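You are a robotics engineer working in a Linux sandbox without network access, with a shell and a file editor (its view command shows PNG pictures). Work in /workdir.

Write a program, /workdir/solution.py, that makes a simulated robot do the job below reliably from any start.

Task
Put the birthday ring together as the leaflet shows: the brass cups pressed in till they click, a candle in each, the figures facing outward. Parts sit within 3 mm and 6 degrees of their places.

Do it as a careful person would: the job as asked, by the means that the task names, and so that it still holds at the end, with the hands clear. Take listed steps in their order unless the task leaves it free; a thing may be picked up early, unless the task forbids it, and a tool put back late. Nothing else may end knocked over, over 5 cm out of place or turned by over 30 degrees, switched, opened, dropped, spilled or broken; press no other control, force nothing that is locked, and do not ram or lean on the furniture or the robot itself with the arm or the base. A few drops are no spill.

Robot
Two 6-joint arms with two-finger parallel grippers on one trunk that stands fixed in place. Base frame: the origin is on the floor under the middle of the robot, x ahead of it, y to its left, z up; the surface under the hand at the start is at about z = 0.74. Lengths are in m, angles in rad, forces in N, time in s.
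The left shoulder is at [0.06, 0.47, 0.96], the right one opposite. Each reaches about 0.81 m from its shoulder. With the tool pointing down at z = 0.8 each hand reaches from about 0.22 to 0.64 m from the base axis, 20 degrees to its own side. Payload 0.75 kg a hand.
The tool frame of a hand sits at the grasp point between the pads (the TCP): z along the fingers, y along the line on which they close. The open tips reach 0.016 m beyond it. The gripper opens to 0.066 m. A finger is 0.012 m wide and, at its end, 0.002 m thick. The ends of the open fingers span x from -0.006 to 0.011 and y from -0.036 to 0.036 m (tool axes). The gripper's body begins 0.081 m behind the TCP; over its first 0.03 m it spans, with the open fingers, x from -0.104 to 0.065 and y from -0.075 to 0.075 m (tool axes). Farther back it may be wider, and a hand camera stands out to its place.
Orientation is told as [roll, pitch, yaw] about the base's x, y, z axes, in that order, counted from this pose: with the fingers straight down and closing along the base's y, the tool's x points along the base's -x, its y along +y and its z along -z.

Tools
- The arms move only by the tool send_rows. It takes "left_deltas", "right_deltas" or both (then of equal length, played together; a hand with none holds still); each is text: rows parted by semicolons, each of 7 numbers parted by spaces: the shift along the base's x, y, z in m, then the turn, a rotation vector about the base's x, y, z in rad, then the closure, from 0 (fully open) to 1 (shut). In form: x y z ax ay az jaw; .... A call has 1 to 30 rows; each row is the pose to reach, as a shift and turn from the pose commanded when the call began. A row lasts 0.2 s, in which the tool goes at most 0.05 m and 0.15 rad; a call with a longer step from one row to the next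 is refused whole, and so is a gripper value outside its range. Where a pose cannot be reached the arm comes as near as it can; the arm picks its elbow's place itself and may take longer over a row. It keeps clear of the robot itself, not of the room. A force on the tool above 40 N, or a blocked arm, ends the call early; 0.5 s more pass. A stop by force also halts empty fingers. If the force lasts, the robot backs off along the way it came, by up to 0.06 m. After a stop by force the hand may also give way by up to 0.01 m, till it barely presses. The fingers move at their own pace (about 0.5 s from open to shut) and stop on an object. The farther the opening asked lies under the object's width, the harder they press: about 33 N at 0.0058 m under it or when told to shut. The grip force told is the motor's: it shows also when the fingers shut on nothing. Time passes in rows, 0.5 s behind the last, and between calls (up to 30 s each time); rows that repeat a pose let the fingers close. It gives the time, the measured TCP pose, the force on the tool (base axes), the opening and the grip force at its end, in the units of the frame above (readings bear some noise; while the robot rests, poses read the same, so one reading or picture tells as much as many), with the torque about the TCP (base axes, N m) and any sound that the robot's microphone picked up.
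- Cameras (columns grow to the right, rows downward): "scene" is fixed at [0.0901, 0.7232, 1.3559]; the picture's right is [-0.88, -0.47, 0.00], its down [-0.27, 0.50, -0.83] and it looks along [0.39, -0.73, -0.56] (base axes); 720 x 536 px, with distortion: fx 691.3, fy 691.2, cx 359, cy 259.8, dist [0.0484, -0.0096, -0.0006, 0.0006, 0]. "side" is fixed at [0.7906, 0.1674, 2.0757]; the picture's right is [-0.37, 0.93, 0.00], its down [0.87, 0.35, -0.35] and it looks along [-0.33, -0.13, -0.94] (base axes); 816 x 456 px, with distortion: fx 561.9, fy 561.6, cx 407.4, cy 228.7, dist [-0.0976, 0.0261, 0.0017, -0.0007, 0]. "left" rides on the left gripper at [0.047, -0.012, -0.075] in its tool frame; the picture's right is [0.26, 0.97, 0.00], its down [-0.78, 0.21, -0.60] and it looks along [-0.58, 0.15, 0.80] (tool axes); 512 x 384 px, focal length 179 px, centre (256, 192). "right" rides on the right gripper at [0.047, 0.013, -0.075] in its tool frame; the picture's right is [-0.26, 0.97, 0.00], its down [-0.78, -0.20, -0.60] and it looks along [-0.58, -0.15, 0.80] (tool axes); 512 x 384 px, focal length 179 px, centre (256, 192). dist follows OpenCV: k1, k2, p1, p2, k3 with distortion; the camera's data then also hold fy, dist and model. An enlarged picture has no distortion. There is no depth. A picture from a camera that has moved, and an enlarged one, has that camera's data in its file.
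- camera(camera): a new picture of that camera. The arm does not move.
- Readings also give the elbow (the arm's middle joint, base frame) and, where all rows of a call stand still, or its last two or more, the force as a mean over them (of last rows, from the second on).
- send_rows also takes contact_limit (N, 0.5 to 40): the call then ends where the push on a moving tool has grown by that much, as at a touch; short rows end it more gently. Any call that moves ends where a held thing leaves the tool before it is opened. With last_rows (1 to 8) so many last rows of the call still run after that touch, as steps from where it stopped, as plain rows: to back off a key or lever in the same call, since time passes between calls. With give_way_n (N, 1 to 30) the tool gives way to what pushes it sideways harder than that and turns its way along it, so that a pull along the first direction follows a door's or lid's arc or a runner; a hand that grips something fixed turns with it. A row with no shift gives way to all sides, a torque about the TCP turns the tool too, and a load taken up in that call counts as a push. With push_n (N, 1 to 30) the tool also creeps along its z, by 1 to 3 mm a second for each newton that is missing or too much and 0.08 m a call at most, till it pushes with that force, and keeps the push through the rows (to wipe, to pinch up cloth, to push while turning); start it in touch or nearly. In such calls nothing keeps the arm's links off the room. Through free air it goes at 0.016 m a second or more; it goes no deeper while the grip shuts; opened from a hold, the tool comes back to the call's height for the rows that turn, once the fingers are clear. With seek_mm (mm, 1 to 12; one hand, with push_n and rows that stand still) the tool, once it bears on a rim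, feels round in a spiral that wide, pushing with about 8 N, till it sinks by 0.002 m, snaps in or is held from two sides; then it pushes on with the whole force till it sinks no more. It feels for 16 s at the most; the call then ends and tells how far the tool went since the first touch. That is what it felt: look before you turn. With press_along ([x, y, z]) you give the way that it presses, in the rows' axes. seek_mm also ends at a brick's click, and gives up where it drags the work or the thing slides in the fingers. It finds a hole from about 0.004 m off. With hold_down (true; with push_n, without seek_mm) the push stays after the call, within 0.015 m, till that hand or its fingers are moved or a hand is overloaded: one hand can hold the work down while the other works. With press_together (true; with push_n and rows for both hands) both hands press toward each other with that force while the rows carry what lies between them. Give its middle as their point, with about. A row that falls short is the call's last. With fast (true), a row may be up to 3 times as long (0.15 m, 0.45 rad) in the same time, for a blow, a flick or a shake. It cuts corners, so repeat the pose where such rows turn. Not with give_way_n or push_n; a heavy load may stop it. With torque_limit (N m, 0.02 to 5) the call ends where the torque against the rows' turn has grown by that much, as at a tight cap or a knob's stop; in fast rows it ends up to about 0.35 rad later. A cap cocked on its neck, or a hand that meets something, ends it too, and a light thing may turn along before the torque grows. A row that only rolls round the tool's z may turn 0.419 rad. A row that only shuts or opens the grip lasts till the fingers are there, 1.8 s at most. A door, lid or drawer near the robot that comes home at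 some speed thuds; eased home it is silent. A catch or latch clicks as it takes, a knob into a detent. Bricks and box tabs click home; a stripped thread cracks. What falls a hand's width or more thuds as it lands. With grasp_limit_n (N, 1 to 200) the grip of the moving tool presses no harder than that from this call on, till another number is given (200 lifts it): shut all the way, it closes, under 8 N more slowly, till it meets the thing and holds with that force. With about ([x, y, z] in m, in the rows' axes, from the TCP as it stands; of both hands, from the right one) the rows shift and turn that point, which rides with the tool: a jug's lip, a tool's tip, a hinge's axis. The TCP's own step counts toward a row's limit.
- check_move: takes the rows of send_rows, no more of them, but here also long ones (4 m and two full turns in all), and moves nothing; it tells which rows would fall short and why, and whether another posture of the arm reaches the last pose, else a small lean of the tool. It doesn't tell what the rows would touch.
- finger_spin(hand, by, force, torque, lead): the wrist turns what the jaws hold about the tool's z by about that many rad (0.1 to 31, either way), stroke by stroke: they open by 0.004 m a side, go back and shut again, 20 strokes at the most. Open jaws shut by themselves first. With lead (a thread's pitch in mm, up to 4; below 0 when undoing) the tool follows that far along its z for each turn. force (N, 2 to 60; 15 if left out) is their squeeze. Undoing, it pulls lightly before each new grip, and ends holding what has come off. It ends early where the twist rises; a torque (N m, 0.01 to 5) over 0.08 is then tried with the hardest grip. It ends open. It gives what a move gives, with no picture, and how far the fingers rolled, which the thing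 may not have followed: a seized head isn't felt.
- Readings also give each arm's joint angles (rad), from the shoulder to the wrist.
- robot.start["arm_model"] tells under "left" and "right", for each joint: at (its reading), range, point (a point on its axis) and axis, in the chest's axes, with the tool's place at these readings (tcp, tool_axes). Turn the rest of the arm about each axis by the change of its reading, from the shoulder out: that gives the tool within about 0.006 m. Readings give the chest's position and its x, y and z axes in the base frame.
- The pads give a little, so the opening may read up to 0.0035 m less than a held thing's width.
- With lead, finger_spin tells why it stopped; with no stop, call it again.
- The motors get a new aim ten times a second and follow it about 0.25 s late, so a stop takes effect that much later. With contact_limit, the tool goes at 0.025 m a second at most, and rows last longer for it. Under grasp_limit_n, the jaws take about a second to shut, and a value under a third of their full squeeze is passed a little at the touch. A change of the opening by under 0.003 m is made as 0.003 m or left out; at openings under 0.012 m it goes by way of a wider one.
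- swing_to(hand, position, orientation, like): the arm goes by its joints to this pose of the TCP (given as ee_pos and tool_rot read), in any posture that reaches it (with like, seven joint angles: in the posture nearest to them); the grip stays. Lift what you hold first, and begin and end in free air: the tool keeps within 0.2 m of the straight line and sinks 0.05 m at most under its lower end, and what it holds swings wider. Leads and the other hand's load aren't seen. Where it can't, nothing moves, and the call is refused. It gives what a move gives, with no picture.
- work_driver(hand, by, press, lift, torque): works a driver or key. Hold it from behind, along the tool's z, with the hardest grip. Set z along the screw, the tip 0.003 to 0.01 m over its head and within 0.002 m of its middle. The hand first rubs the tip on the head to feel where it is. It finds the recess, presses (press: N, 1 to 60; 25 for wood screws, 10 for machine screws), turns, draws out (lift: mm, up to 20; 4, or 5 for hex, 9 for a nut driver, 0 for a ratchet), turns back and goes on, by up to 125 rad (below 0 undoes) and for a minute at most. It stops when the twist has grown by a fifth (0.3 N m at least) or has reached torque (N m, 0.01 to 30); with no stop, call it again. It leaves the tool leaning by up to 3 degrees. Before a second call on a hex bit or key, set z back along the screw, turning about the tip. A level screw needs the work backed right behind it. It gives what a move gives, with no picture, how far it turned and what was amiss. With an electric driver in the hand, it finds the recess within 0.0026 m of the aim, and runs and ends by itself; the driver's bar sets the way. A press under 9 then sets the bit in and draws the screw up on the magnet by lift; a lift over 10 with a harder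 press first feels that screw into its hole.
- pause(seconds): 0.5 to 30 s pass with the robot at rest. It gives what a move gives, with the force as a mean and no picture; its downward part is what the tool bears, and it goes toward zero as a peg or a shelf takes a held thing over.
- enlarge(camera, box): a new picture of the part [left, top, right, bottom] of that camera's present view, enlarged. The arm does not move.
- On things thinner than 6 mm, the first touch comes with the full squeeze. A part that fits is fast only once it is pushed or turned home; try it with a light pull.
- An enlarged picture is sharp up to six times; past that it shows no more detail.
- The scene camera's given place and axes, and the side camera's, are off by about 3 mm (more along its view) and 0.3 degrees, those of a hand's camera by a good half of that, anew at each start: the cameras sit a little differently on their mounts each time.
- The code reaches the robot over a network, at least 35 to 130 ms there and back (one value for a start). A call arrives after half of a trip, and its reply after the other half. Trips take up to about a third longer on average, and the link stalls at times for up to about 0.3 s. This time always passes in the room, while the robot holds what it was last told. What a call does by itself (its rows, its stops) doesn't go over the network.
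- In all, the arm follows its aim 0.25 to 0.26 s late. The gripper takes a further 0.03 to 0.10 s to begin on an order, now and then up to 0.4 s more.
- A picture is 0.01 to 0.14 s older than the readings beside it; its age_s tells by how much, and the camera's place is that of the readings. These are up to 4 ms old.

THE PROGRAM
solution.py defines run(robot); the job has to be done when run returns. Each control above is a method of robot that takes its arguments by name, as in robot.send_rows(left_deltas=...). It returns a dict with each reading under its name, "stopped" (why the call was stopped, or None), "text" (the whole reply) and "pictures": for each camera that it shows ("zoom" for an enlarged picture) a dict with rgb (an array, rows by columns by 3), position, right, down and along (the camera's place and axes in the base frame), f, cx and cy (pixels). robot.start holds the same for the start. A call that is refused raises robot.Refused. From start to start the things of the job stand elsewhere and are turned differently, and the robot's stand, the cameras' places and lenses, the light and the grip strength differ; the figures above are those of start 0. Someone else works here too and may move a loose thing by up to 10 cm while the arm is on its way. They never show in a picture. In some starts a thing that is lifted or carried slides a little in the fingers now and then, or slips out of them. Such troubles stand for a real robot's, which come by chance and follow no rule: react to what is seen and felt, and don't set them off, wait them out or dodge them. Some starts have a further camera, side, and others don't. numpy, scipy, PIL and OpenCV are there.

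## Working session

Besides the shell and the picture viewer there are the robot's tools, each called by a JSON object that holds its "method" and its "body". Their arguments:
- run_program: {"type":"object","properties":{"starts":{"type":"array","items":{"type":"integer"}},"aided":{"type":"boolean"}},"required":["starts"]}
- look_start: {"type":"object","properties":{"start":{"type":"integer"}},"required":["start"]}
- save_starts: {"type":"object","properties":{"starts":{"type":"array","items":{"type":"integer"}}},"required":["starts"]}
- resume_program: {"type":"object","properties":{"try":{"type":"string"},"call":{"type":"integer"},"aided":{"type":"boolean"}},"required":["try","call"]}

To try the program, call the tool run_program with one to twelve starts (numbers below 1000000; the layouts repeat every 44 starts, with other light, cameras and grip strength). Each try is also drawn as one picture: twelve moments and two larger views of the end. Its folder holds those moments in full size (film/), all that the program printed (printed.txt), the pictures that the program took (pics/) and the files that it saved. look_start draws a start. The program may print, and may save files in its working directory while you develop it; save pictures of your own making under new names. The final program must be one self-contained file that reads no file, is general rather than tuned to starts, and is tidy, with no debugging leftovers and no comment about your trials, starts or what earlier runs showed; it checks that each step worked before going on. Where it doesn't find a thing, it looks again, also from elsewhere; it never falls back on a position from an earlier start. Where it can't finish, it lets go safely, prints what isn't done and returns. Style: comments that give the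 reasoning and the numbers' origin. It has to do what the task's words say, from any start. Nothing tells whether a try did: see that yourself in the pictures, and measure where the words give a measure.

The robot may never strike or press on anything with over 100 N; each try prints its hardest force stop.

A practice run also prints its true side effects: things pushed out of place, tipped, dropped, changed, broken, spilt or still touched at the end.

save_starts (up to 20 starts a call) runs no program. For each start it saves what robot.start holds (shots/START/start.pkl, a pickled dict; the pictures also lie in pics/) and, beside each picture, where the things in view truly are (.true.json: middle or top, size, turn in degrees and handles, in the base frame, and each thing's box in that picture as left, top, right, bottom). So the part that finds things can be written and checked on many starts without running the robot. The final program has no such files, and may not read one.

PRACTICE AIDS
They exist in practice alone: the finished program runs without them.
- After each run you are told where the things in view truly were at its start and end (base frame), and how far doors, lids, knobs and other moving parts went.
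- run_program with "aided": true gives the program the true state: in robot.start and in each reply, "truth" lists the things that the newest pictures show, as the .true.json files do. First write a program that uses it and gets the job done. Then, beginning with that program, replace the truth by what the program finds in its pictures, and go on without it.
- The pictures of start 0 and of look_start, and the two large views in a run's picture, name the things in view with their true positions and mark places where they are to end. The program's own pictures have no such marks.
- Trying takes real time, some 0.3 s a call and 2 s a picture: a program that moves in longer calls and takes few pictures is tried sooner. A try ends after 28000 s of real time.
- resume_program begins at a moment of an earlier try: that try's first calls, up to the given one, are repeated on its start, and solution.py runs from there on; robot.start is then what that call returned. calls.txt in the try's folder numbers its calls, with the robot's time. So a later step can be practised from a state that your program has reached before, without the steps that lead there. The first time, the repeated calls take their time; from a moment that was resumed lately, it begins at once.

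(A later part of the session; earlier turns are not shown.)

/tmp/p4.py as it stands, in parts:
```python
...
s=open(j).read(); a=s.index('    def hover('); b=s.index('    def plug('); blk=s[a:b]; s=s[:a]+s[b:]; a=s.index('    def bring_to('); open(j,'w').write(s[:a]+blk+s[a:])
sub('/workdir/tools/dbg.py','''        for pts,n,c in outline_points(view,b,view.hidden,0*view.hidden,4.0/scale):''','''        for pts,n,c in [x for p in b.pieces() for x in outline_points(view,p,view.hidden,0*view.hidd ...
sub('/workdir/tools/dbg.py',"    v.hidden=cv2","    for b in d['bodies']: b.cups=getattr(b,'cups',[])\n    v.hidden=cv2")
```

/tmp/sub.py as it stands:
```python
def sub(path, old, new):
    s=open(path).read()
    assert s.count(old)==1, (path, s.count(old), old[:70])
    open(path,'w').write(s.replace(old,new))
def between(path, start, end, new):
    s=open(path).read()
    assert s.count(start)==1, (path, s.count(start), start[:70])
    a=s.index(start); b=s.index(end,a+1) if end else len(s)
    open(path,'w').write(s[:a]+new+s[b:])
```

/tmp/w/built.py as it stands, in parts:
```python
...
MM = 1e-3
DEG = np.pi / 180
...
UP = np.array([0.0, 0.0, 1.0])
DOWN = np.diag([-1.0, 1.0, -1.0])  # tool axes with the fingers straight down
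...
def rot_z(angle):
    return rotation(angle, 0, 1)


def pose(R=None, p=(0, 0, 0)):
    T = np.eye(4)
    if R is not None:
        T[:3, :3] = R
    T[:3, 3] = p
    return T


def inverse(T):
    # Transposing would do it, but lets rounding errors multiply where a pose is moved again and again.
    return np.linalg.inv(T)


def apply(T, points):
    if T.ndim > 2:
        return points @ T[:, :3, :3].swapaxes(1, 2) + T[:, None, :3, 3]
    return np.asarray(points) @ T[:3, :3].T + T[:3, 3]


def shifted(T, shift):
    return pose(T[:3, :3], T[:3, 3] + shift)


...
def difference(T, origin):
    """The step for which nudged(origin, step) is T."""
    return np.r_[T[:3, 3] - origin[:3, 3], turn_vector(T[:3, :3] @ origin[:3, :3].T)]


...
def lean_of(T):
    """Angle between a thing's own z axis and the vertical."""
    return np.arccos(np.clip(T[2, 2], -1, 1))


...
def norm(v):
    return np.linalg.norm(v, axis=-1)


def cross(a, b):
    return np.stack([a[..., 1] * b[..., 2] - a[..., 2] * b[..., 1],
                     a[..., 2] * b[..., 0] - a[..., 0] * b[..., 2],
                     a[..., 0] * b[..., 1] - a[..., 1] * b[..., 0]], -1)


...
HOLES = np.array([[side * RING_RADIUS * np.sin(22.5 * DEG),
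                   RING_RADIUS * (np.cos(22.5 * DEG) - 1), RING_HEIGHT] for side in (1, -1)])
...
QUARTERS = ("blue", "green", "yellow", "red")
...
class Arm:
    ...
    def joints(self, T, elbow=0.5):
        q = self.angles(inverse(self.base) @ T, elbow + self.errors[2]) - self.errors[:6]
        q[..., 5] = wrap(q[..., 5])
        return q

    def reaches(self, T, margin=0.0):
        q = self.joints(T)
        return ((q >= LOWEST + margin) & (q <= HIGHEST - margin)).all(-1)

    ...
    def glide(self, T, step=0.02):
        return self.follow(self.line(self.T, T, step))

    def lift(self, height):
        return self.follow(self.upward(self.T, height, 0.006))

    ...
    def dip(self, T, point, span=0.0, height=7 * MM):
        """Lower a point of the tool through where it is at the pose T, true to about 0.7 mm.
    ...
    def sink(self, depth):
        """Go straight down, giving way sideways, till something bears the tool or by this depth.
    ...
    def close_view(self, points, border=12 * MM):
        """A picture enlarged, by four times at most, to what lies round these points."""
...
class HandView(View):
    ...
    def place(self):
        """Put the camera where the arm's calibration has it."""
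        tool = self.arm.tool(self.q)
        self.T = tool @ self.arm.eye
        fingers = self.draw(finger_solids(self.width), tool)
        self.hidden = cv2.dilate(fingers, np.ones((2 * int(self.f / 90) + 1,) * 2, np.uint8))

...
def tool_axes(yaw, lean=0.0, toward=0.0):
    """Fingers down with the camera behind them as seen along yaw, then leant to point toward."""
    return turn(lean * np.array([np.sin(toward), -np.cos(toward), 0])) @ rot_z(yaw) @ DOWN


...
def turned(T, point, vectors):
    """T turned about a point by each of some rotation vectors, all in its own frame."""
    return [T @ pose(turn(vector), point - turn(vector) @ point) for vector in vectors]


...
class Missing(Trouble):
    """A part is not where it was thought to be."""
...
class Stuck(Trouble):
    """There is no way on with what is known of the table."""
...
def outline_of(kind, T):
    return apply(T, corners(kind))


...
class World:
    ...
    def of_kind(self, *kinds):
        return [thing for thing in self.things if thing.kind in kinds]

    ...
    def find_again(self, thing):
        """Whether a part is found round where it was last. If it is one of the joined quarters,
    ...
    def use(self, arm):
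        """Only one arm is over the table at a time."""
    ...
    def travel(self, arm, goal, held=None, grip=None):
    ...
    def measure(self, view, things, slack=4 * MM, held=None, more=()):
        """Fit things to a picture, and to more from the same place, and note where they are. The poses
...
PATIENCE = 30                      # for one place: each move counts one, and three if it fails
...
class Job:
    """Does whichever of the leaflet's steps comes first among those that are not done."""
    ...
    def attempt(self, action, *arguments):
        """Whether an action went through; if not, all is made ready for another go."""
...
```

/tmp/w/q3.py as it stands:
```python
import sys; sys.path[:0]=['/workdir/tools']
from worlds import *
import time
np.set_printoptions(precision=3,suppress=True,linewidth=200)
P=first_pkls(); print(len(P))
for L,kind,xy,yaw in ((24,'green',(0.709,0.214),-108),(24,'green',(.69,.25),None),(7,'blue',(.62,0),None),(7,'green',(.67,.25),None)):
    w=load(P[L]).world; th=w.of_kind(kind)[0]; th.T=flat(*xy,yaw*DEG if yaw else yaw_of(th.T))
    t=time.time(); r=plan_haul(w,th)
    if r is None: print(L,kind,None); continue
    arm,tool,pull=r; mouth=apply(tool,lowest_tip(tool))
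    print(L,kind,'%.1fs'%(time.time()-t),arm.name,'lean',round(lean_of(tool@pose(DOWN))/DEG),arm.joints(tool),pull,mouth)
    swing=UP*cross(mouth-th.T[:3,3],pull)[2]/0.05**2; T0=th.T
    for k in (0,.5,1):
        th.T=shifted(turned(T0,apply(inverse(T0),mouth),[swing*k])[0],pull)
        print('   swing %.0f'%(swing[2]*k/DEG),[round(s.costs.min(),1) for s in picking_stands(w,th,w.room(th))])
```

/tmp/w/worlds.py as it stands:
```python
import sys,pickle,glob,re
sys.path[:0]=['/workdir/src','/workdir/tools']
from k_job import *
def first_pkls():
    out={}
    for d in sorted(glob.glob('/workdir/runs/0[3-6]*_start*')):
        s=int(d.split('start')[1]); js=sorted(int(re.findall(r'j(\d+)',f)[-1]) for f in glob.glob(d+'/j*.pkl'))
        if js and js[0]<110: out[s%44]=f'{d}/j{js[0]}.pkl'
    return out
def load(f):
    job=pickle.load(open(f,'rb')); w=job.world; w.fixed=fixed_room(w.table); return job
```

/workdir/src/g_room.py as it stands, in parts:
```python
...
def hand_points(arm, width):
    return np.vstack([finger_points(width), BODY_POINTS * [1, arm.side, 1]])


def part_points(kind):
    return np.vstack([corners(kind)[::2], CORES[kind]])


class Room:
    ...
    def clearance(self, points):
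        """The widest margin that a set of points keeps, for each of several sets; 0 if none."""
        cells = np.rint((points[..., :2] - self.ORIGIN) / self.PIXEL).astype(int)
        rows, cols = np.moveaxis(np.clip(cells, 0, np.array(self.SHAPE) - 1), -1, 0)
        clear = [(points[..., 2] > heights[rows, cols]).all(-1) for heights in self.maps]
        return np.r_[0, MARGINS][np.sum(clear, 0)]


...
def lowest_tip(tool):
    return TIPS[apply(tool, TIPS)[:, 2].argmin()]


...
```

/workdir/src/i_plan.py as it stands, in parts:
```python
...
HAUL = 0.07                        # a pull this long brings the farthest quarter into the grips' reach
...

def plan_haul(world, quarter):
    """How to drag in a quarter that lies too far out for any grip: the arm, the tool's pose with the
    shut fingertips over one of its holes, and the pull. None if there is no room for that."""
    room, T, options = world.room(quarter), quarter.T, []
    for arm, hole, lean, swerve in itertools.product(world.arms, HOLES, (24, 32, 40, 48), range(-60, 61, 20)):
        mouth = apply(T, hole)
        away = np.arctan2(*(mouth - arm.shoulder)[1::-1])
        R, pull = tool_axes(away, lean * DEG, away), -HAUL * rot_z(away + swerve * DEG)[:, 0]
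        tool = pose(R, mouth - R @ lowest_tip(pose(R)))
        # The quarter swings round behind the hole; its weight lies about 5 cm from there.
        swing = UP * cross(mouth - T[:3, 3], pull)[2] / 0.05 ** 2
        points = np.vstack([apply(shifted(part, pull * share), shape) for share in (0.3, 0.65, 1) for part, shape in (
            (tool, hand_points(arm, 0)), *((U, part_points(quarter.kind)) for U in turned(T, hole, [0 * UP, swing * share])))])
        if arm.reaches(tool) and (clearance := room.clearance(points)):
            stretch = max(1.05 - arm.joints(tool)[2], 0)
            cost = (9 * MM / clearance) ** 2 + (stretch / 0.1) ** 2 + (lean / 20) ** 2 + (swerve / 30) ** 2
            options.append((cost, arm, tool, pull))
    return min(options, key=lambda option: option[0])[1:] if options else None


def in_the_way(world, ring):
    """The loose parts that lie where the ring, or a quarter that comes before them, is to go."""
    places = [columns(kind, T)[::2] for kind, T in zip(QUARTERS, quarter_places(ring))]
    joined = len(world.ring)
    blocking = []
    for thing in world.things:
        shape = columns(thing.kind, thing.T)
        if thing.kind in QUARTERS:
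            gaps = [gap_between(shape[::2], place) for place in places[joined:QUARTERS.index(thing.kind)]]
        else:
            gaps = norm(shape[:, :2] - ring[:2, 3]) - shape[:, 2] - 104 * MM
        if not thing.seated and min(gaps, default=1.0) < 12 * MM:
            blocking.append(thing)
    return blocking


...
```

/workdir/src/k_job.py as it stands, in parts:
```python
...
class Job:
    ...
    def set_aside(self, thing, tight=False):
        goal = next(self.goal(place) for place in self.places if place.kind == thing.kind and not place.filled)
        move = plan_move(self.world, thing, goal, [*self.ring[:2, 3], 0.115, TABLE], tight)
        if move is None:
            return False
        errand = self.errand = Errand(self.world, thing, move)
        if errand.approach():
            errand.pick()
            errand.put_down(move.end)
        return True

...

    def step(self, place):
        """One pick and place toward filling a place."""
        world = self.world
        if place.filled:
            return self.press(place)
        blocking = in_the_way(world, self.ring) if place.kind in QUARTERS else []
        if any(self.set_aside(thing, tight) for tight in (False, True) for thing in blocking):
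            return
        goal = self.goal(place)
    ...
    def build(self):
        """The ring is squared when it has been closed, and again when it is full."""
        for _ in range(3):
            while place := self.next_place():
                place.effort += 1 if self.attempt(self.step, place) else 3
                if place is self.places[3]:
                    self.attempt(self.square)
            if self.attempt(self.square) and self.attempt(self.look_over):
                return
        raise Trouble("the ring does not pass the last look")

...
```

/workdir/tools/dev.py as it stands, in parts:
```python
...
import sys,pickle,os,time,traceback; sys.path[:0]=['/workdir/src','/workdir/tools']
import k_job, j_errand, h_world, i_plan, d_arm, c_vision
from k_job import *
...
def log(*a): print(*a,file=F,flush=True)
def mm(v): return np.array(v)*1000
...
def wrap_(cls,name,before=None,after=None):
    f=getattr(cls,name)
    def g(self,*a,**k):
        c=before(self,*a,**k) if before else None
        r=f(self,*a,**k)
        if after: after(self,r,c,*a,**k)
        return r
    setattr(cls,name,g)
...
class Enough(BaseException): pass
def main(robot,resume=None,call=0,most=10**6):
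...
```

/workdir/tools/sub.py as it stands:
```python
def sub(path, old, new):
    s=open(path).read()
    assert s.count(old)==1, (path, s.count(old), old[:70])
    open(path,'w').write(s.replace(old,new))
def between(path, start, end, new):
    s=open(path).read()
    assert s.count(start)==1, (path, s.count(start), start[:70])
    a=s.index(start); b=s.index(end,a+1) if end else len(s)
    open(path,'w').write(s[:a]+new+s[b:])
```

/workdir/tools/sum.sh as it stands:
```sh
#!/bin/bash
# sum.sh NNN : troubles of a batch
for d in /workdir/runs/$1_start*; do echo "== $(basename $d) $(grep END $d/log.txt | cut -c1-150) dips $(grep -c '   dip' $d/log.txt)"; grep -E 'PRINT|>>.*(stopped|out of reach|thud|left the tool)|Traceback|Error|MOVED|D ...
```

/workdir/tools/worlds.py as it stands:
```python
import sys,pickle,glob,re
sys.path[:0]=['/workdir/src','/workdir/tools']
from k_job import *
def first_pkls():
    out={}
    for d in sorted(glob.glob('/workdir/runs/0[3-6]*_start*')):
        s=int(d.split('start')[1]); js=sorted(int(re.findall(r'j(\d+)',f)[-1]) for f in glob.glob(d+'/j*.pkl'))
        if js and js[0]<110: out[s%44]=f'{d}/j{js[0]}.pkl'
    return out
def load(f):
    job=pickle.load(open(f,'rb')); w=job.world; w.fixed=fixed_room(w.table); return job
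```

```bash
cd /workdir; cat > /tmp/w/e2.py <<'E'
import sys; sys.path[:0]=['/workdir/tools']
from sub import *
G,I,J,K=('/workdir/src/%s.py'%n for n in('g_room','i_plan','j_errand','k_job'))
between(I,'def plan_haul(','def in_the_way(','''def plan_haul(world, quarter):
    """How to drag in a quarter that lies beyond an upright hand's 0.55 m: the arm, the tool's pose with
    the shut fingertips at one of its holes, and the pull. None if it lies nearer, or has no room."""
    room, T, options = world.room(quarter), quarter.T, []
    if min(norm(T[:2, 3] - arm.shoulder[:2]) for arm in world.arms) < 0.55:
        return None
    body = part_points(quarter.kind)
    for arm, hole, lean, swerve in itertools.product(world.arms, HOLES, (24, 32, 40, 48), range(-60, 61, 20)):
        mouth = apply(T, hole)
        away = np.arctan2(*(mouth - arm.shoulder)[1::-1])
        R, pull = tool_axes(away, lean * DEG, away), -HAUL * rot_z(away + swerve * DEG)[:, 0]
        tool = pose(R, mouth - R @ lowest_tip(pose(R)))
        if not arm.reaches(tool):
            continue
        # The quarter may swing round behind the hole, from which its weight lies about 5 cm.
        swing = UP * cross(mouth - T[:3, 3], pull)[2] / 0.05 ** 2
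        hand, swept = apply(tool, hand_points(arm, 0)), []
        for share in (0.1, 0.4, 0.7, 1):
            swung, = turned(T, hole, [swing * share])
            swept.append(np.vstack([hand, apply(T, body), apply(swung, body)]) + pull * share)
        if clearance := room.clearance(np.vstack(swept)):
            stretch = max(1.05 - arm.joints(tool)[2], 0)
            cost = (9 * MM / clearance) ** 2 + (stretch / 0.1) ** 2 + (lean / 20) ** 2 + (swerve / 30) ** 2
            options.append((cost, arm, tool, pull))
    return min(options, key=lambda option: option[0])[1:] if options else None


''')
sub(K,'''    def step(self, place):''','''    def haul(self, quarter, arm, tool, pull):
        """Hook the shut fingertips into a hole of a quarter that no grip reaches, and drag it nearer."""
        world, start = self.world, quarter.T
        world.use(arm)
        arm.jaw = 1.0
        world.travel(arm, shifted(tool, UP * 0.018))
        T, = world.measure(arm.close_view(outline_of(quarter.kind, start)), [quarter], 5 * MM)
        if arm.dip(shifted(T @ inverse(start) @ tool, UP * 2 * MM), lowest_tip(tool)) and arm.sink(12 * MM):
            arm.glide(shifted(arm.T, pull - UP * 2 * MM), 0.007)
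        arm.lift(0.03)
        if not world.find_again(quarter) or norm(difference(quarter.T, start)[:2]) < HAUL / 4:
            raise Missing(quarter, "does not come along")

    def step(self, place):''')
sub(K,'''            if move is None:
                place.effort += PATIENCE // 6
                raise Stuck(f"no hand can bring''','''            if move is None:
                if place.kind in QUARTERS and (plan := plan_haul(world, thing)):
                    return self.haul(thing, *plan)
                place.effort += PATIENCE // 6
                raise Stuck(f"no hand can bring''')
sub(K,'''                place.effort += 1 if self.attempt(self.step, place) else 3
''','''                went_well = self.attempt(self.step, place)
                place.effort += 1 if went_well else 3
''')
E
python3 /tmp/w/e2.py; python3 /tmp/w/q3.py | grep -v swing
cat >> tools/dev.py <<'E'
wrap_(Job,'haul',lambda j,q,a,t,p:(log('  HAUL',q,a.name,'lean %.0f'%(lean_of(t@pose(DOWN))/DEG),'elbow %.2f'%a.joints(t)[2],mm(p),'call',ROBOT[0].n),q.T)[1],lambda j,r,c,q,*a:log('  HAULED',mm(difference(q.T,c))))
def force_hauls(most=2):
    """haul every far quarter at the start, whether needed or not"""
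    f=Job.step; todo=[None]
    def step(job,place):
        w=job.world
        if todo[0] is None: todo[0]=sorted(w.of_kind(*QUARTERS),key=lambda q:-min(norm(q.T[:2,3]-a.shoulder[:2]) for a in w.arms))[:most]
        while todo[0]:
            q=todo[0].pop(0); plan=plan_haul(w,q)
            if plan: return job.haul(q,*plan)
        raise Enough()
    Job.step=step
E
cat > solution.py <<'E'
import sys; sys.path[:0]=['/workdir/tools']
import dev
def run(robot): dev.main(robot)
E
cat > /tmp/w/q4.py <<'E'
import sys; sys.path[:0]=['/workdir/tools']
from worlds import *
P=first_pkls()
for L in sorted(P):
    w=pickle.load(open(P[L],'rb')).world
    d=sorted((round(min(norm(q.T[:2,3]-a.shoulder[:2]) for a in w.arms),2) for q in w.of_kind(*QUARTERS)),reverse=True)
    if d[0]>.6: print(L,*d,end=' | ')
E
python3 /tmp/w/q4.py
```

```text
44
24 green 0.1s left lean 40 [ 0.423  1.052  0.961 -0.012  0.451  0.106] [-0.064  0.029 -0.   ] [0.693 0.186 0.758]
24 green 0.2s left lean 32 [ 0.386  0.993  1.019 -0.011  0.591  0.105] [-0.067 -0.022 -0.   ] [0.675 0.222 0.758]
7 blue 0.0s right lean 40 [ 0.66   1.144  0.772  0.     0.494 -0.015] [-0.07   0.003 -0.   ] [ 0.622 -0.032  0.758]
7 green 0.1s left lean 24 [ 0.307  0.976  1.007 -0.025  0.715 -0.031] [-0.051 -0.048 -0.   ] [0.669 0.282 0.758]
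0 0.66 0.51 0.5 0.33 | 1 0.63 0.54 0.51 0.38 | 3 0.63 0.55 0.5 0.46 | 4 0.61 0.61 0.52 0.49 | 5 0.62 0.49 0.47 0.4 | 7 0.66 0.61 0.51 0.43 | 9 0.62 0.53 0.49 0.4 | 12 0.63 0.56 0.43 0.33 | 13 0.62 0.59 0.46 0.35 | 14 0.67 0.57 0.49 0.44 | 21 0.65 0.62 0.52 0.44 | 22 0.63 0.47 0.45 0.44 | 24 0.68 0.64 0.56 0.47 | 25 0.62 0.55 0.5 0.4 | 30 0.62 0.54 0.54 0.38 | 34 0.66 0.52 0.46 0.39 | 36 0.63 0.62 0.56 0.41 | 38 0.62 0.54 0.49 0.35 | 39 0.63 0.6 0.42 0.34 | 40 0.67 0.62 0.5 0.46 | 42 0.64 0.55 0.46 0.37 | 43 0.69 0.59 0.53 0.45 | 
```

{"method": "run_program", "body": {"starts": [684], "aided": true}}

```text
start 684: the program ran to its end; ended at 961 s after 630 calls; force stops 0; side effects: none; picture: runs/062_start684/film.png
truly, at the start (base frame, m): ring quarter middle [0.56, -0.003, 0.749], turned 44.0 degrees; ring quarter middle [0.613, 0.18, 0.749], turned -107.0 degrees; ring quarter middle [0.39, -0.031, 0.749], turned -40.0 degrees; ring quarter middle [0.394, 0.157, 0.749], turned -85.0 degrees; birthday candle middle [0.622, -0.177, 0.785], turned -175.0 degrees; birthday candle middle [0.625, -0.216, 0.785], turned -175.0 degrees; birthday candle middle [0.629, -0.255, 0.785], turned -175.0 degrees; birthday candle middle [0.632, -0.293, 0.785], turned -175.0 degrees; birthday candle middle [0.636, -0.332, 0.785], turned -175.0 degrees; heart figure middle [0.57, -0.279, 0.75], turned 70.0 degrees; flower figure middle [0.522, -0.124, 0.768], turned -96.0 degrees; five figure middle [0.398, -0.187, 0.771], turned -4.0 degrees; brass candle cup middle [0.382, -0.241, 0.752], turned 49.0 degrees; brass candle cup middle [0.443, -0.151, 0.752], turned -64.0 degrees; brass candle cup middle [0.445, -0.218, 0.752], turned 75.0 degrees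; brass candle cup middle [0.335, -0.173, 0.752], turned 30.0 degrees
truly, at the end (base frame, m): ring quarter middle [0.338, -0.065, 0.749], turned 120.0 degrees; ring quarter middle [0.439, -0.091, 0.749], turned -150.0 degrees; ring quarter middle [0.465, 0.01, 0.749], turned -60.0 degrees; ring quarter middle [0.365, 0.037, 0.749], turned 31.0 degrees; birthday candle middle [0.321, -0.039, 0.798], turned -3.0 degrees; birthday candle middle [0.413, -0.109, 0.798], turned -96.0 degrees; birthday candle middle [0.467, -0.077, 0.798], turned -35.0 degrees; birthday candle middle [0.452, 0.039, 0.798], turned -97.0 degrees; birthday candle middle [0.391, 0.055, 0.798], turned -134.0 degrees; heart figure middle [0.337, 0.023, 0.771], turned -127.0 degrees; flower figure middle [0.352, -0.093, 0.775], turned -38.0 degrees; five figure middle [0.483, -0.016, 0.778], turned 98.0 degrees; brass candle cup middle [0.452, 0.039, 0.761], turned -2.0 degrees; brass candle cup middle [0.413, -0.109, 0.761], turned -105.0 degrees; brass candle cup middle [0.467, -0.077, 0.761], turned 167.0 degrees; brass candle cup middle [0.32, -0.039, 0.761], turned 87.0 degrees
undone 0
```

```bash
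cd /workdir; tools/sum.sh 062; grep -n -A12 "HAUL " runs/062_start684/log.txt | cut -c1-200; grep -n "STEP\|pick green" runs/062_start684/log.txt | head -12 | cut -c1-170
```

```text
== 062_start684 END 630 t 960.9 cpu 107 [] dips 25
11:STEP call 64 t 98 the blue quarter ring [404. -28.] 120 rss 347
19:STEP call 82 t 152 the blue quarter ring [404. -28.] 120 rss 347
27:STEP call 102 t 187 the green quarter ring [405.9 -27.5] 120 rss 347
28:  pick green left lean -32 w 44.0 final False  [624.4 177.1] -> [470. -40.] elbow 0.92 1.31 
35:STEP call 120 t 223 the green quarter ring [405.9 -27.5] 120 rss 347
36:  pick green right lean -24 w 44.0 final True  [469.8 -40.9] -> [446.5 -98.8] elbow 0.93 1.54 
47:STEP call 149 t 269 the yellow quarter ring [404.9 -27.5] 119 rss 347
58:STEP call 172 t 302 the red quarter ring [405.6 -26.5] 119 rss 347
84:STEP call 213 t 344 a cup in the blue quarter ring [404.5 -26.7] 119 rss 347
95:STEP call 235 t 378 a cup in the blue quarter ring [402.9 -27.5] 120 rss 347
106:STEP call 257 t 405 a cup in the green quarter ring [403.1 -27.4] 119 rss 347
117:STEP call 276 t 427 a cup in the green quarter ring [403.6 -26.9] 119 rss 347
```

{"method": "resume_program", "body": {"try": "061_start684", "call": 160, "aided": true}}

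```text
start 684: the program crashed; ended at 302 s after 0 calls; force stops 0; side effects: none; picture: runs/063_start684/film.png
truly, at the start (base frame, m): ring quarter middle [0.56, -0.003, 0.749], turned 44.0 degrees; ring quarter middle [0.613, 0.18, 0.749], turned -107.0 degrees; ring quarter middle [0.39, -0.031, 0.749], turned -40.0 degrees; ring quarter middle [0.394, 0.157, 0.749], turned -85.0 degrees; birthday candle middle [0.622, -0.177, 0.785], turned -175.0 degrees; birthday candle middle [0.625, -0.216, 0.785], turned -175.0 degrees; birthday candle middle [0.629, -0.255, 0.785], turned -175.0 degrees; birthday candle middle [0.632, -0.293, 0.785], turned -175.0 degrees; birthday candle middle [0.636, -0.332, 0.785], turned -175.0 degrees; heart figure middle [0.57, -0.279, 0.75], turned 70.0 degrees; flower figure middle [0.522, -0.124, 0.768], turned -96.0 degrees; five figure middle [0.398, -0.187, 0.771], turned -4.0 degrees; brass candle cup middle [0.382, -0.241, 0.752], turned 49.0 degrees; brass candle cup middle [0.443, -0.151, 0.752], turned -64.0 degrees; brass candle cup middle [0.445, -0.218, 0.752], turned 75.0 degrees; brass candle cup middle [0.335, -0.173, 0.752], turned 30.0 degrees
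truly, at the end (base frame, m): ring quarter middle [0.338, -0.063, 0.749], turned 120.0 degrees; ring quarter middle [0.707, 0.215, 0.749], turned -108.0 degrees; ring quarter middle [0.508, 0.116, 0.749], turned -45.0 degrees; ring quarter middle [0.394, 0.157, 0.749], turned -85.0 degrees; birthday candle middle [0.622, -0.177, 0.785], turned -175.0 degrees; birthday candle middle [0.625, -0.216, 0.785], turned -175.0 degrees; birthday candle middle [0.629, -0.255, 0.785], turned -175.0 degrees; birthday candle middle [0.632, -0.293, 0.785], turned -175.0 degrees; birthday candle middle [0.636, -0.332, 0.785], turned -175.0 degrees; heart figure middle [0.57, -0.279, 0.75], turned 70.0 degrees; flower figure middle [0.522, -0.124, 0.768], turned -96.0 degrees; five figure middle [0.398, -0.187, 0.771], turned -4.0 degrees; brass candle cup middle [0.382, -0.241, 0.752], turned 49.0 degrees; brass candle cup middle [0.443, -0.151, 0.752], turned -64.0 degrees; brass candle cup middle [0.445, -0.218, 0.752], turned 75.0 degrees; brass candle cup middle [0.335, -0.173, 0.752], turned 30.0 degrees
Traceback (most recent call last):
  File "solution.py", line 3, in run
    def run(robot): dev.main(robot)
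                    ~~~~~~~~^^^^^^^
  File "/workdir/tools/dev.py", line 104, in main
    job=JOB[0]=restore(robot,resume) if resume else Job(robot)
                                                    ~~~^^^^^^^
  File "/workdir/src/k_job.py", line 57, in __init__
    self.world, self.places = World(robot), leaflet_places()
                              ~~~~~^^^^^^^
  File "/workdir/src/h_world.py", line 78, in __init__
    self.arms = [Arm(robot, name) for name in ("right", "left")]
                 ~~~^^^^^^^^^^^^^
  File "/workdir/src/d_arm.py", line 43, in __init__
    self.frame = robot.start["pictures"][name]     # a whole picture, for the camera's lens
                 ~~~~~~~~~~~~~~~~~~~~~~~^^^^^^
KeyError: 'right'
```

```bash
cd /workdir; cat > solution.py <<'E'
import sys; sys.path[:0]=['/workdir/tools']
import dev
def run(robot):
    robot.start['pictures']={n:robot.camera(camera=n)['pictures'][n] for n in ('left','right')}
    dev.main(robot)
E
```

```text
(no output)
```

{"method": "resume_program", "body": {"try": "061_start684", "call": 160, "aided": true}}

```text
start 684: the program ran to its end; ended at 1289 s after 659 calls; force stops 3, the hardest at 42 N; side effects: none; picture: runs/064_start684/film.png
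truly, at the start (base frame, m): ring quarter middle [0.56, -0.003, 0.749], turned 44.0 degrees; ring quarter middle [0.613, 0.18, 0.749], turned -107.0 degrees; ring quarter middle [0.39, -0.031, 0.749], turned -40.0 degrees; ring quarter middle [0.394, 0.157, 0.749], turned -85.0 degrees; birthday candle middle [0.622, -0.177, 0.785], turned -175.0 degrees; birthday candle middle [0.625, -0.216, 0.785], turned -175.0 degrees; birthday candle middle [0.629, -0.255, 0.785], turned -175.0 degrees; birthday candle middle [0.632, -0.293, 0.785], turned -175.0 degrees; birthday candle middle [0.636, -0.332, 0.785], turned -175.0 degrees; heart figure middle [0.57, -0.279, 0.75], turned 70.0 degrees; flower figure middle [0.522, -0.124, 0.768], turned -96.0 degrees; five figure middle [0.398, -0.187, 0.771], turned -4.0 degrees; brass candle cup middle [0.382, -0.241, 0.752], turned 49.0 degrees; brass candle cup middle [0.443, -0.151, 0.752], turned -64.0 degrees; brass candle cup middle [0.445, -0.218, 0.752], turned 75.0 degrees; brass candle cup middle [0.335, -0.173, 0.752], turned 30.0 degrees
truly, at the end (base frame, m): ring quarter middle [0.334, -0.065, 0.749], turned 119.0 degrees; ring quarter middle [0.435, -0.093, 0.749], turned -151.0 degrees; ring quarter middle [0.463, 0.007, 0.749], turned -61.0 degrees; ring quarter middle [0.363, 0.035, 0.749], turned 29.0 degrees; birthday candle middle [0.317, -0.039, 0.798], turned -4.0 degrees; birthday candle middle [0.408, -0.11, 0.798], turned -96.0 degrees; birthday candle middle [0.464, -0.08, 0.798], turned -30.0 degrees; birthday candle middle [0.45, 0.036, 0.798], turned -93.0 degrees; birthday candle middle [0.389, 0.053, 0.798], turned -119.0 degrees; heart figure middle [0.334, 0.022, 0.771], turned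 -129.0 degrees; flower figure middle [0.348, -0.094, 0.775], turned -39.0 degrees; five figure middle [0.481, -0.019, 0.778], turned 97.0 degrees; brass candle cup middle [0.45, 0.036, 0.761], turned -15.0 degrees; brass candle cup middle [0.408, -0.111, 0.761], turned -107.0 degrees; brass candle cup middle [0.464, -0.08, 0.761], turned 7.0 degrees; brass candle cup middle [0.317, -0.039, 0.761], turned 94.0 degrees
undone 0
```

```bash
cd /workdir; tools/sum.sh 064; grep -n -B3 -A22 "HAUL " runs/064_start684/log.txt | cut -c1-200; grep -n ">>" runs/064_start684/log.txt | cut -c1-200 | head -20
```

```text
== 064_start684 END 657 t 1289.4 cpu 139 [] dips 32
      1 MOVED 72 ring quarter [0.656, 0.235, 0.749] tilt 0 from belief 61 mm
      1     >> 291 send_rows stopped in row 8 (right hand): the force on the tool passed its limit at 42 N (the readings are from after th
      1     >> 345 send_rows stopped in row 9 (right hand): the force on the tool passed its limit at 40 N (the readings are from after th
      1     >> 377 send_rows stopped in row 8 (left hand): the force on the tool passed its limit at 40 N (the readings are from after the
10-SURVEY blue 0.334,-0.067 y120; green 0.720,0.212 y-108; yellow 0.518,0.122 y-45; red 0.407,0.157 y-85; five 0.401,-0.187 y173; flower 0.524,-0.124 y85; heart 0.550,-0.271 y-110 LYING; cup 0.446,-0.
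11-STEP call 64 t 399 the blue quarter ring [404. -28.] 120 rss 344
12-STEP call 64 t 399 the green quarter ring [405.2 -26.1] 120 rss 344
13:  HAUL green quarter left lean 40 elbow 0.86 [-64.   28.4  -0. ] call 64
14-   fit o1 green 0.94/349 [-1.4  1.5 -0.  -0.1 -0.1 -1. ]
15-   dip 2 calls [-1.1  0.9 -5.   3.6  4.8  2.5] F [-20.6, 8.9, 4.5]
16-   sink 1 calls, to seat 8.0 went [ 0.7 -0.7 -1.6 -3.4 -6.3 -2.1] F [-14.7, 6.7, 8.9]
17-MOVED 72 ring quarter [0.656, 0.235, 0.749] tilt 0 from belief 61 mm
18-FIND AGAIN green quarter call 73
19-   find green 3 [99 99 0.665,0.229,0.740 t0] [50 32 0.687,0.295,0.740 t0] [56 11 0.599,0.200,0.740 t0]
20-  HAULED [ -54.6   17.8   -0.    -0.1   -0.  -438.2]
21-STEP call 87 t 467 the green quarter ring [405.2 -26.1] 120 rss 344
22-  pick green left lean -32 w 44.0 final False  [665.  229.3] -> [425. -40.] elbow 1.01 1.47 
23-   fit o2 green 0.94/284 [-1.5  0.  -0.   0.2  0.1 11.7]
24-   fit o3 green 0.85/221 [ 1.2  0.8 -1.1  1.9 -4.2  8.9]
25-  picked w 44.8 held off [-0.9  0.4  2.  -5.  -4.6 -7.4]
26-   fit o4 green 0.86/220 [ 0.4 -0.5 -0.2 -6.7  0.3  1.3]
27-   sink 2 calls, to seat 2.4 went [  1.4  -1.9  -5.4 -14.6  -0.2   3.7] F [-6.9, 9.9, 13.2]
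28-   fit o5 green 0.90/283 [-0.7  1.  -0.   0.1 -0.2  9.6]
29-STEP call 105 t 502 the green quarter ring [405.2 -26.1] 120 rss 344
30-  pick green right lean -16 w 44.0 final True  [426.6 -41.3] -> [446.5 -97. ] elbow 1.01 1.38 
31-   fit o6 green 1.00/214 [-1.2 -0.5 -0.   0.2  0.3 -7.2]
32-   fit o7 green 1.00/162 [-0.6 -0.1  1.2  4.2  5.8 -6.8]
33-  picked w 45.1 held off [-0.1 -0.4 -1.7  1.2  7.1  6.7]
34-   fit o8 blue 0.87/171 [-1.3  0.6  0.   0.1  0.2 -3.2]
35-   fit o9 green 1.00/161 [ 0.  -0.1  0.2  1.5 -1.3 -2.3]
117:    >> 291 send_rows heard: snap
118:    >> 291 send_rows stopped in row 8 (right hand): the force on the tool passed its limit at 42 N (the readings are from after the stop); the commanded pose is now the measured one
134:    >> 319 send_rows heard: snap
150:    >> 345 send_rows heard: snap
151:    >> 345 send_rows stopped in row 9 (right hand): the force on the tool passed its limit at 40 N (the readings are from after the stop); the commanded pose is now the measured one
167:    >> 377 send_rows heard: snap
168:    >> 377 send_rows stopped in row 8 (left hand): the force on the tool passed its limit at 40 N (the readings are from after the stop); the commanded pose is now the measured one
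184:    >> 419 send_rows heard: snap
```

```bash
cd /workdir; cat > solution.py <<'E'
import sys; sys.path[:0]=['/workdir/tools']
import dev
def run(robot):
    dev.force_hauls(2)
    dev.main(robot)
E
```

```text
(no output)
```

{"method": "run_program", "body": {"starts": [7,14,40,43,21], "aided": true}}

```text
start 7: the program ran to its end; ended at 231 s after 119 calls; force stops 0; side effects: none; picture: runs/065_start7/film.png
truly, at the start (base frame, m): ring quarter middle [0.536, -0.005, 0.749], turned 82.0 degrees; ring quarter middle [0.594, 0.185, 0.749], turned -99.0 degrees; ring quarter middle [0.361, 0.167, 0.749], turned -82.0 degrees; ring quarter middle [0.474, 0.174, 0.749], turned -93.0 degrees; birthday candle middle [0.632, -0.198, 0.785], turned 178.0 degrees; birthday candle middle [0.63, -0.237, 0.785], turned 178.0 degrees; birthday candle middle [0.629, -0.276, 0.785], turned 178.0 degrees; birthday candle middle [0.627, -0.315, 0.785], turned 178.0 degrees; birthday candle middle [0.626, -0.354, 0.785], turned 178.0 degrees; heart figure middle [0.568, -0.305, 0.764], turned 121.0 degrees; flower figure middle [0.545, -0.135, 0.768], turned 15.0 degrees; five figure middle [0.442, -0.27, 0.771], turned -47.0 degrees; brass candle cup middle [0.387, -0.055, 0.752], turned -79.0 degrees; brass candle cup middle [0.341, -0.209, 0.752], turned 79.0 degrees; brass candle cup middle [0.39, -0.268, 0.752], turned 9.0 degrees; brass candle cup middle [0.4, 0.046, 0.752], turned -15.0 degrees
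truly, at the end (base frame, m): ring quarter middle [0.491, -0.049, 0.749], turned 80.0 degrees; ring quarter middle [0.538, 0.146, 0.749], turned -96.0 degrees; ring quarter middle [0.361, 0.167, 0.749], turned -82.0 degrees; ring quarter middle [0.474, 0.174, 0.749], turned -93.0 degrees; birthday candle middle [0.632, -0.198, 0.785], turned 178.0 degrees; birthday candle middle [0.63, -0.237, 0.785], turned 178.0 degrees; birthday candle middle [0.629, -0.276, 0.785], turned 178.0 degrees; birthday candle middle [0.627, -0.315, 0.785], turned 178.0 degrees; birthday candle middle [0.626, -0.354, 0.785], turned 178.0 degrees; heart figure middle [0.568, -0.305, 0.764], turned 121.0 degrees; flower figure middle [0.545, -0.135, 0.768], turned 15.0 degrees; five figure middle [0.442, -0.27, 0.771], turned -47.0 degrees; brass candle cup middle [0.387, -0.055, 0.752], turned -79.0 degrees; brass candle cup middle [0.341, -0.209, 0.752], turned 79.0 degrees; brass candle cup middle [0.39, -0.268, 0.752], turned 9.0 degrees; brass candle cup middle [0.4, 0.046, 0.752], turned -15.0 degrees

start 14: the program ran to its end; ended at 175 s after 90 calls; force stops 0; side effects: none; picture: runs/065_start14/film.png
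truly, at the start (base frame, m): ring quarter middle [0.561, 0.022, 0.749], turned -3.0 degrees; ring quarter middle [0.586, 0.234, 0.749], turned 102.0 degrees; ring quarter middle [0.36, 0.163, 0.749], turned -121.0 degrees; ring quarter middle [0.485, 0.254, 0.749], turned -86.0 degrees; birthday candle middle [0.585, -0.115, 0.785], turned -168.0 degrees; birthday candle middle [0.593, -0.153, 0.785], turned -168.0 degrees; birthday candle middle [0.601, -0.191, 0.785], turned -168.0 degrees; birthday candle middle [0.61, -0.23, 0.785], turned -168.0 degrees; birthday candle middle [0.618, -0.268, 0.785], turned -168.0 degrees; heart figure middle [0.335, -0.087, 0.764], turned 87.0 degrees; flower figure middle [0.444, -0.038, 0.768], turned -165.0 degrees; five figure middle [0.434, -0.225, 0.771], turned -43.0 degrees; brass candle cup middle [0.459, -0.284, 0.752], turned -75.0 degrees; brass candle cup middle [0.391, -0.312, 0.752], turned -17.0 degrees; brass candle cup middle [0.563, 0.117, 0.752], turned -138.0 degrees; brass candle cup middle [0.34, -0.216, 0.752], turned 168.0 degrees
truly, at the end (base frame, m): ring quarter middle [0.511, 0.068, 0.749], turned -5.0 degrees; ring quarter middle [0.586, 0.234, 0.749], turned 102.0 degrees; ring quarter middle [0.36, 0.163, 0.749], turned -121.0 degrees; ring quarter middle [0.485, 0.254, 0.749], turned -86.0 degrees; birthday candle middle [0.585, -0.115, 0.785], turned -168.0 degrees; birthday candle middle [0.593, -0.153, 0.785], turned -168.0 degrees; birthday candle middle [0.601, -0.191, 0.785], turned -168.0 degrees; birthday candle middle [0.61, -0.23, 0.785], turned -168.0 degrees; birthday candle middle [0.618, -0.268, 0.785], turned -168.0 degrees; heart figure middle [0.335, -0.087, 0.764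], turned 87.0 degrees; flower figure middle [0.444, -0.038, 0.768], turned -165.0 degrees; five figure middle [0.434, -0.225, 0.771], turned -43.0 degrees; brass candle cup middle [0.459, -0.284, 0.752], turned -75.0 degrees; brass candle cup middle [0.391, -0.312, 0.752], turned -17.0 degrees; brass candle cup middle [0.563, 0.117, 0.752], turned -138.0 degrees; brass candle cup middle [0.34, -0.216, 0.752], turned 168.0 degrees

start 40: the program ran to its end; ended at 228 s after 118 calls; force stops 0; side effects: none; picture: runs/065_start40/film.png
truly, at the start (base frame, m): ring quarter middle [0.604, -0.083, 0.749], turned -100.0 degrees; ring quarter middle [0.572, 0.123, 0.749], turned -78.0 degrees; ring quarter middle [0.364, 0.127, 0.749], turned -86.0 degrees; ring quarter middle [0.469, 0.187, 0.749], turned -97.0 degrees; birthday candle middle [0.625, -0.254, 0.785], turned 180.0 degrees; birthday candle middle [0.625, -0.293, 0.785], turned 180.0 degrees; birthday candle middle [0.625, -0.332, 0.785], turned 180.0 degrees; birthday candle middle [0.625, -0.371, 0.785], turned 180.0 degrees; birthday candle middle [0.625, -0.41, 0.785], turned 180.0 degrees; heart figure middle [0.372, -0.373, 0.764], turned -57.0 degrees; flower figure middle [0.329, -0.126, 0.768], turned -17.0 degrees; five figure middle [0.57, -0.405, 0.771], turned 73.0 degrees; brass candle cup middle [0.328, -0.034, 0.752], turned 74.0 degrees; brass candle cup middle [0.521, -0.074, 0.752], turned -149.0 degrees; brass candle cup middle [0.457, -0.386, 0.752], turned 69.0 degrees; brass candle cup middle [0.387, -0.171, 0.752], turned -22.0 degrees
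truly, at the end (base frame, m): ring quarter middle [0.577, -0.131, 0.749], turned -99.0 degrees; ring quarter middle [0.551, 0.186, 0.749], turned -77.0 degrees; ring quarter middle [0.364, 0.127, 0.749], turned -86.0 degrees; ring quarter middle [0.469, 0.187, 0.749], turned -97.0 degrees; birthday candle middle [0.625, -0.254, 0.785], turned 180.0 degrees; birthday candle middle [0.625, -0.293, 0.785], turned 180.0 degrees; birthday candle middle [0.625, -0.332, 0.785], turned 180.0 degrees; birthday candle middle [0.625, -0.371, 0.785], turned 180.0 degrees; birthday candle middle [0.625, -0.41, 0.785], turned 180.0 degrees; heart figure middle [0.372, -0.373, 0.764], turned -57.0 degrees; flower figure middle [0.329, -0.126, 0.768], turned -17.0 degrees; five figure middle [0.57, -0.405, 0.771], turned 73.0 degrees; brass candle cup middle [0.328, -0.034, 0.752], turned 74.0 degrees; brass candle cup middle [0.521, -0.074, 0.752], turned -149.0 degrees; brass candle cup middle [0.457, -0.386, 0.752], turned 69.0 degrees; brass candle cup middle [0.387, -0.171, 0.752], turned -22.0 degrees

start 43: the program ran to its end; ended at 219 s after 111 calls; force stops 0; side effects: none; picture: runs/065_start43/film.png
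truly, at the start (base frame, m): ring quarter middle [0.59, -0.031, 0.749], turned -77.0 degrees; ring quarter middle [0.585, 0.184, 0.749], turned 76.0 degrees; ring quarter middle [0.401, -0.059, 0.749], turned 87.0 degrees; ring quarter middle [0.427, 0.198, 0.749], turned 142.0 degrees; birthday candle middle [0.586, -0.214, 0.785], turned -172.0 degrees; birthday candle middle [0.591, -0.253, 0.785], turned -172.0 degrees; birthday candle middle [0.597, -0.291, 0.785], turned -172.0 degrees; birthday candle middle [0.603, -0.33, 0.785], turned -172.0 degrees; birthday candle middle [0.608, -0.369, 0.785], turned -172.0 degrees; heart figure middle [0.417, -0.204, 0.764], turned 180.0 degrees; flower figure middle [0.614, -0.157, 0.768], turned -149.0 degrees; five figure middle [0.508, -0.008, 0.771], turned 144.0 degrees; brass candle cup middle [0.318, -0.123, 0.752], turned 115.0 degrees; brass candle cup middle [0.493, -0.088, 0.752], turned 82.0 degrees; brass candle cup middle [0.424, -0.253, 0.752], turned -88.0 degrees; brass candle cup middle [0.399, -0.346, 0.752], turned -107.0 degrees
truly, at the end (base frame, m): ring quarter middle [0.538, -0.093, 0.749], turned -81.0 degrees; ring quarter middle [0.546, 0.106, 0.749], turned 74.0 degrees; ring quarter middle [0.401, -0.059, 0.749], turned 87.0 degrees; ring quarter middle [0.427, 0.198, 0.749], turned 142.0 degrees; birthday candle middle [0.586, -0.214, 0.785], turned -172.0 degrees; birthday candle middle [0.591, -0.253, 0.785], turned -172.0 degrees; birthday candle middle [0.597, -0.291, 0.785], turned -172.0 degrees; birthday candle middle [0.603, -0.33, 0.785], turned -172.0 degrees; birthday candle middle [0.608, -0.369, 0.785], turned -172.0 degrees; heart figure middle [0.417, -0.204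, 0.764], turned 180.0 degrees; flower figure middle [0.614, -0.157, 0.768], turned -149.0 degrees; five figure middle [0.508, -0.008, 0.771], turned 144.0 degrees; brass candle cup middle [0.318, -0.123, 0.752], turned 115.0 degrees; brass candle cup middle [0.493, -0.088, 0.752], turned 82.0 degrees; brass candle cup middle [0.424, -0.253, 0.752], turned -88.0 degrees; brass candle cup middle [0.399, -0.346, 0.752], turned -107.0 degrees

start 21: the program ran to its end; ended at 232 s after 123 calls; force stops 0; side effects: none; picture: runs/065_start21/film.png
truly, at the start (base frame, m): ring quarter middle [0.494, -0.05, 0.749], turned -72.0 degrees; ring quarter middle [0.656, 0.22, 0.749], turned -21.0 degrees; ring quarter middle [0.39, 0.195, 0.749], turned -81.0 degrees; ring quarter middle [0.501, 0.205, 0.749], turned -87.0 degrees; birthday candle middle [0.637, -0.206, 0.785], turned 177.0 degrees; birthday candle middle [0.635, -0.245, 0.785], turned 177.0 degrees; birthday candle middle [0.633, -0.284, 0.785], turned 177.0 degrees; birthday candle middle [0.631, -0.323, 0.785], turned 177.0 degrees; birthday candle middle [0.629, -0.362, 0.785], turned 177.0 degrees; heart figure middle [0.454, -0.17, 0.764], turned 19.0 degrees; flower figure middle [0.568, -0.182, 0.768], turned 30.0 degrees; five figure middle [0.389, -0.001, 0.771], turned -90.0 degrees; brass candle cup middle [0.335, -0.094, 0.752], turned 79.0 degrees; brass candle cup middle [0.404, -0.287, 0.752], turned 65.0 degrees; brass candle cup middle [0.456, -0.275, 0.752], turned -141.0 degrees; brass candle cup middle [0.35, -0.254, 0.752], turned -171.0 degrees
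truly, at the end (base frame, m): ring quarter middle [0.45, 0.001, 0.749], turned -71.0 degrees; ring quarter middle [0.593, 0.246, 0.749], turned -20.0 degrees; ring quarter middle [0.39, 0.195, 0.749], turned -81.0 degrees; ring quarter middle [0.501, 0.205, 0.749], turned -87.0 degrees; birthday candle middle [0.637, -0.206, 0.785], turned 177.0 degrees; birthday candle middle [0.635, -0.245, 0.785], turned 177.0 degrees; birthday candle middle [0.633, -0.284, 0.785], turned 177.0 degrees; birthday candle middle [0.631, -0.323, 0.785], turned 177.0 degrees; birthday candle middle [0.629, -0.362, 0.785], turned 177.0 degrees; heart figure middle [0.454, -0.17, 0.764], turned 19.0 degrees; flower figure middle [0.568, -0.182, 0.768], turned 30.0 degrees; five figure middle [0.389, -0.001, 0.771], turned -90.0 degrees; brass candle cup middle [0.335, -0.094, 0.752], turned 79.0 degrees; brass candle cup middle [0.404, -0.287, 0.752], turned 65.0 degrees; brass candle cup middle [0.456, -0.275, 0.752], turned -141.0 degrees; brass candle cup middle [0.35, -0.254, 0.752], turned -171.0 degrees
```

```bash
cd /workdir; grep -h -E "HAUL|dip |sink |PRINT|>>|Error" runs/065_start*/log.txt | cut -c1-140
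```

```text
  HAUL blue quarter left lean 32 elbow 1.12 [-51.   47.9  -0. ] call 64
   dip 3 calls [-1.9  0.7 -5.2 -0.1  5.6  1.3] F [-12.8, 11.6, 4.3]
   sink 1 calls, to seat 8.0 went [ 1.4  0.2 -2.9 -1.  -6.8 -2.1] F [-14.1, 12.9, 10.0]
  HAULED [-49.3  45.7  -0.1   0.1  -0.  -31.9]
  HAUL green quarter left lean 24 elbow 1.18 [-64.8  26.6  -0. ] call 64
   dip 9 calls [-0.8 -0.6 -2.1  5.4  0.1 -1.4] F [-7.9, 3.7, 3.9]
   sink 2 calls, to seat 8.0 went [ 0.8 -0.2 -8.4 -0.9 -7.2  0.7] F [2.8, -1.6, 6.3]
  HAULED [-62.6  26.1   0.2   0.2   0.2  17.6]
  HAUL blue quarter left lean 32 elbow 1.13 [-46.3  52.5  -0. ] call 95
   dip 4 calls [-1.   1.  -4.5  3.4  1.2 -2.6] F [-5.6, 7.0, 5.6]
   sink 2 calls, to seat 8.0 went [  1.2  -1.9  -4.7 -13.   -5.1   1.7] F [-8.2, 8.0, 12.7]
  HAULED [-44.5  51.3   0.2  -0.   -0.   11.4]
  HAUL blue quarter right lean 24 elbow 0.95 [-41.6 -56.3  -0. ] call 64
PRINT Looking again, since the blue quarter is not where it was.
  HAUL green quarter left lean 24 elbow 1.32 [-21.6  66.6  -0. ] call 85
   dip 9 calls [-3.4  0.5 -4.   3.   3.7  0.7] F [-10.8, 7.6, 3.8]
   sink 2 calls, to seat 8.0 went [ 1.7  0.3 -7.4 -2.2 -4.4 -0.4] F [-11.6, 7.6, 11.3]
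  HAULED [-22.3  62.8   0.1   0.4   0.2  23.9]
  HAUL blue quarter right lean 40 elbow 1.13 [-37.7 -59.   -0. ] call 64
   dip 3 calls [-2.  -1.7 -5.4 -4.   8.6 -0.3] F [-19.2, -15.1, 5.7]
   sink 1 calls, to seat 8.0 went [ 1.5  1.1 -1.3  4.8 -8.8 -1. ] F [-17.2, -14.0, 11.1]
  HAULED [-51.8 -62.1   0.   -0.1  -0.2 -66.4]
  HAUL green quarter left lean 24 elbow 1.38 [-48.7  50.3  -0. ] call 90
PRINT Looking again, since the green quarter is not where it was.
  HAUL blue quarter right lean 24 elbow 1.03 [-51.2 -47.8  -0. ] call 64
   dip 3 calls [-0.7 -0.4 -1.5  7.   4.2 -2.2] F [0.1, 0.1, 4.0]
   sink 3 calls, to seat 8.0 went [  2.3   2.1  -9.6  15.1 -10.4  -3.2] F [-3.2, -2.0, 8.9]
  HAULED [-45.5 -43.5  -0.2  -0.    0.4 -34.7]
  HAUL green quarter left lean 24 elbow 1.32 [-57.7 -39.7  -0. ] call 92
   dip 4 calls [-1.   0.7 -4.6  1.2  6.4  8.6] F [-15.4, 8.2, 4.6]
   sink 2 calls, to seat 8.0 went [ 1.3 -1.1 -6.7 -4.  -8.1 -1.6] F [-8.9, 3.8, 9.4]
  HAULED [-54.7 -38.2  -0.3  -0.5   0.1  46.3]
```

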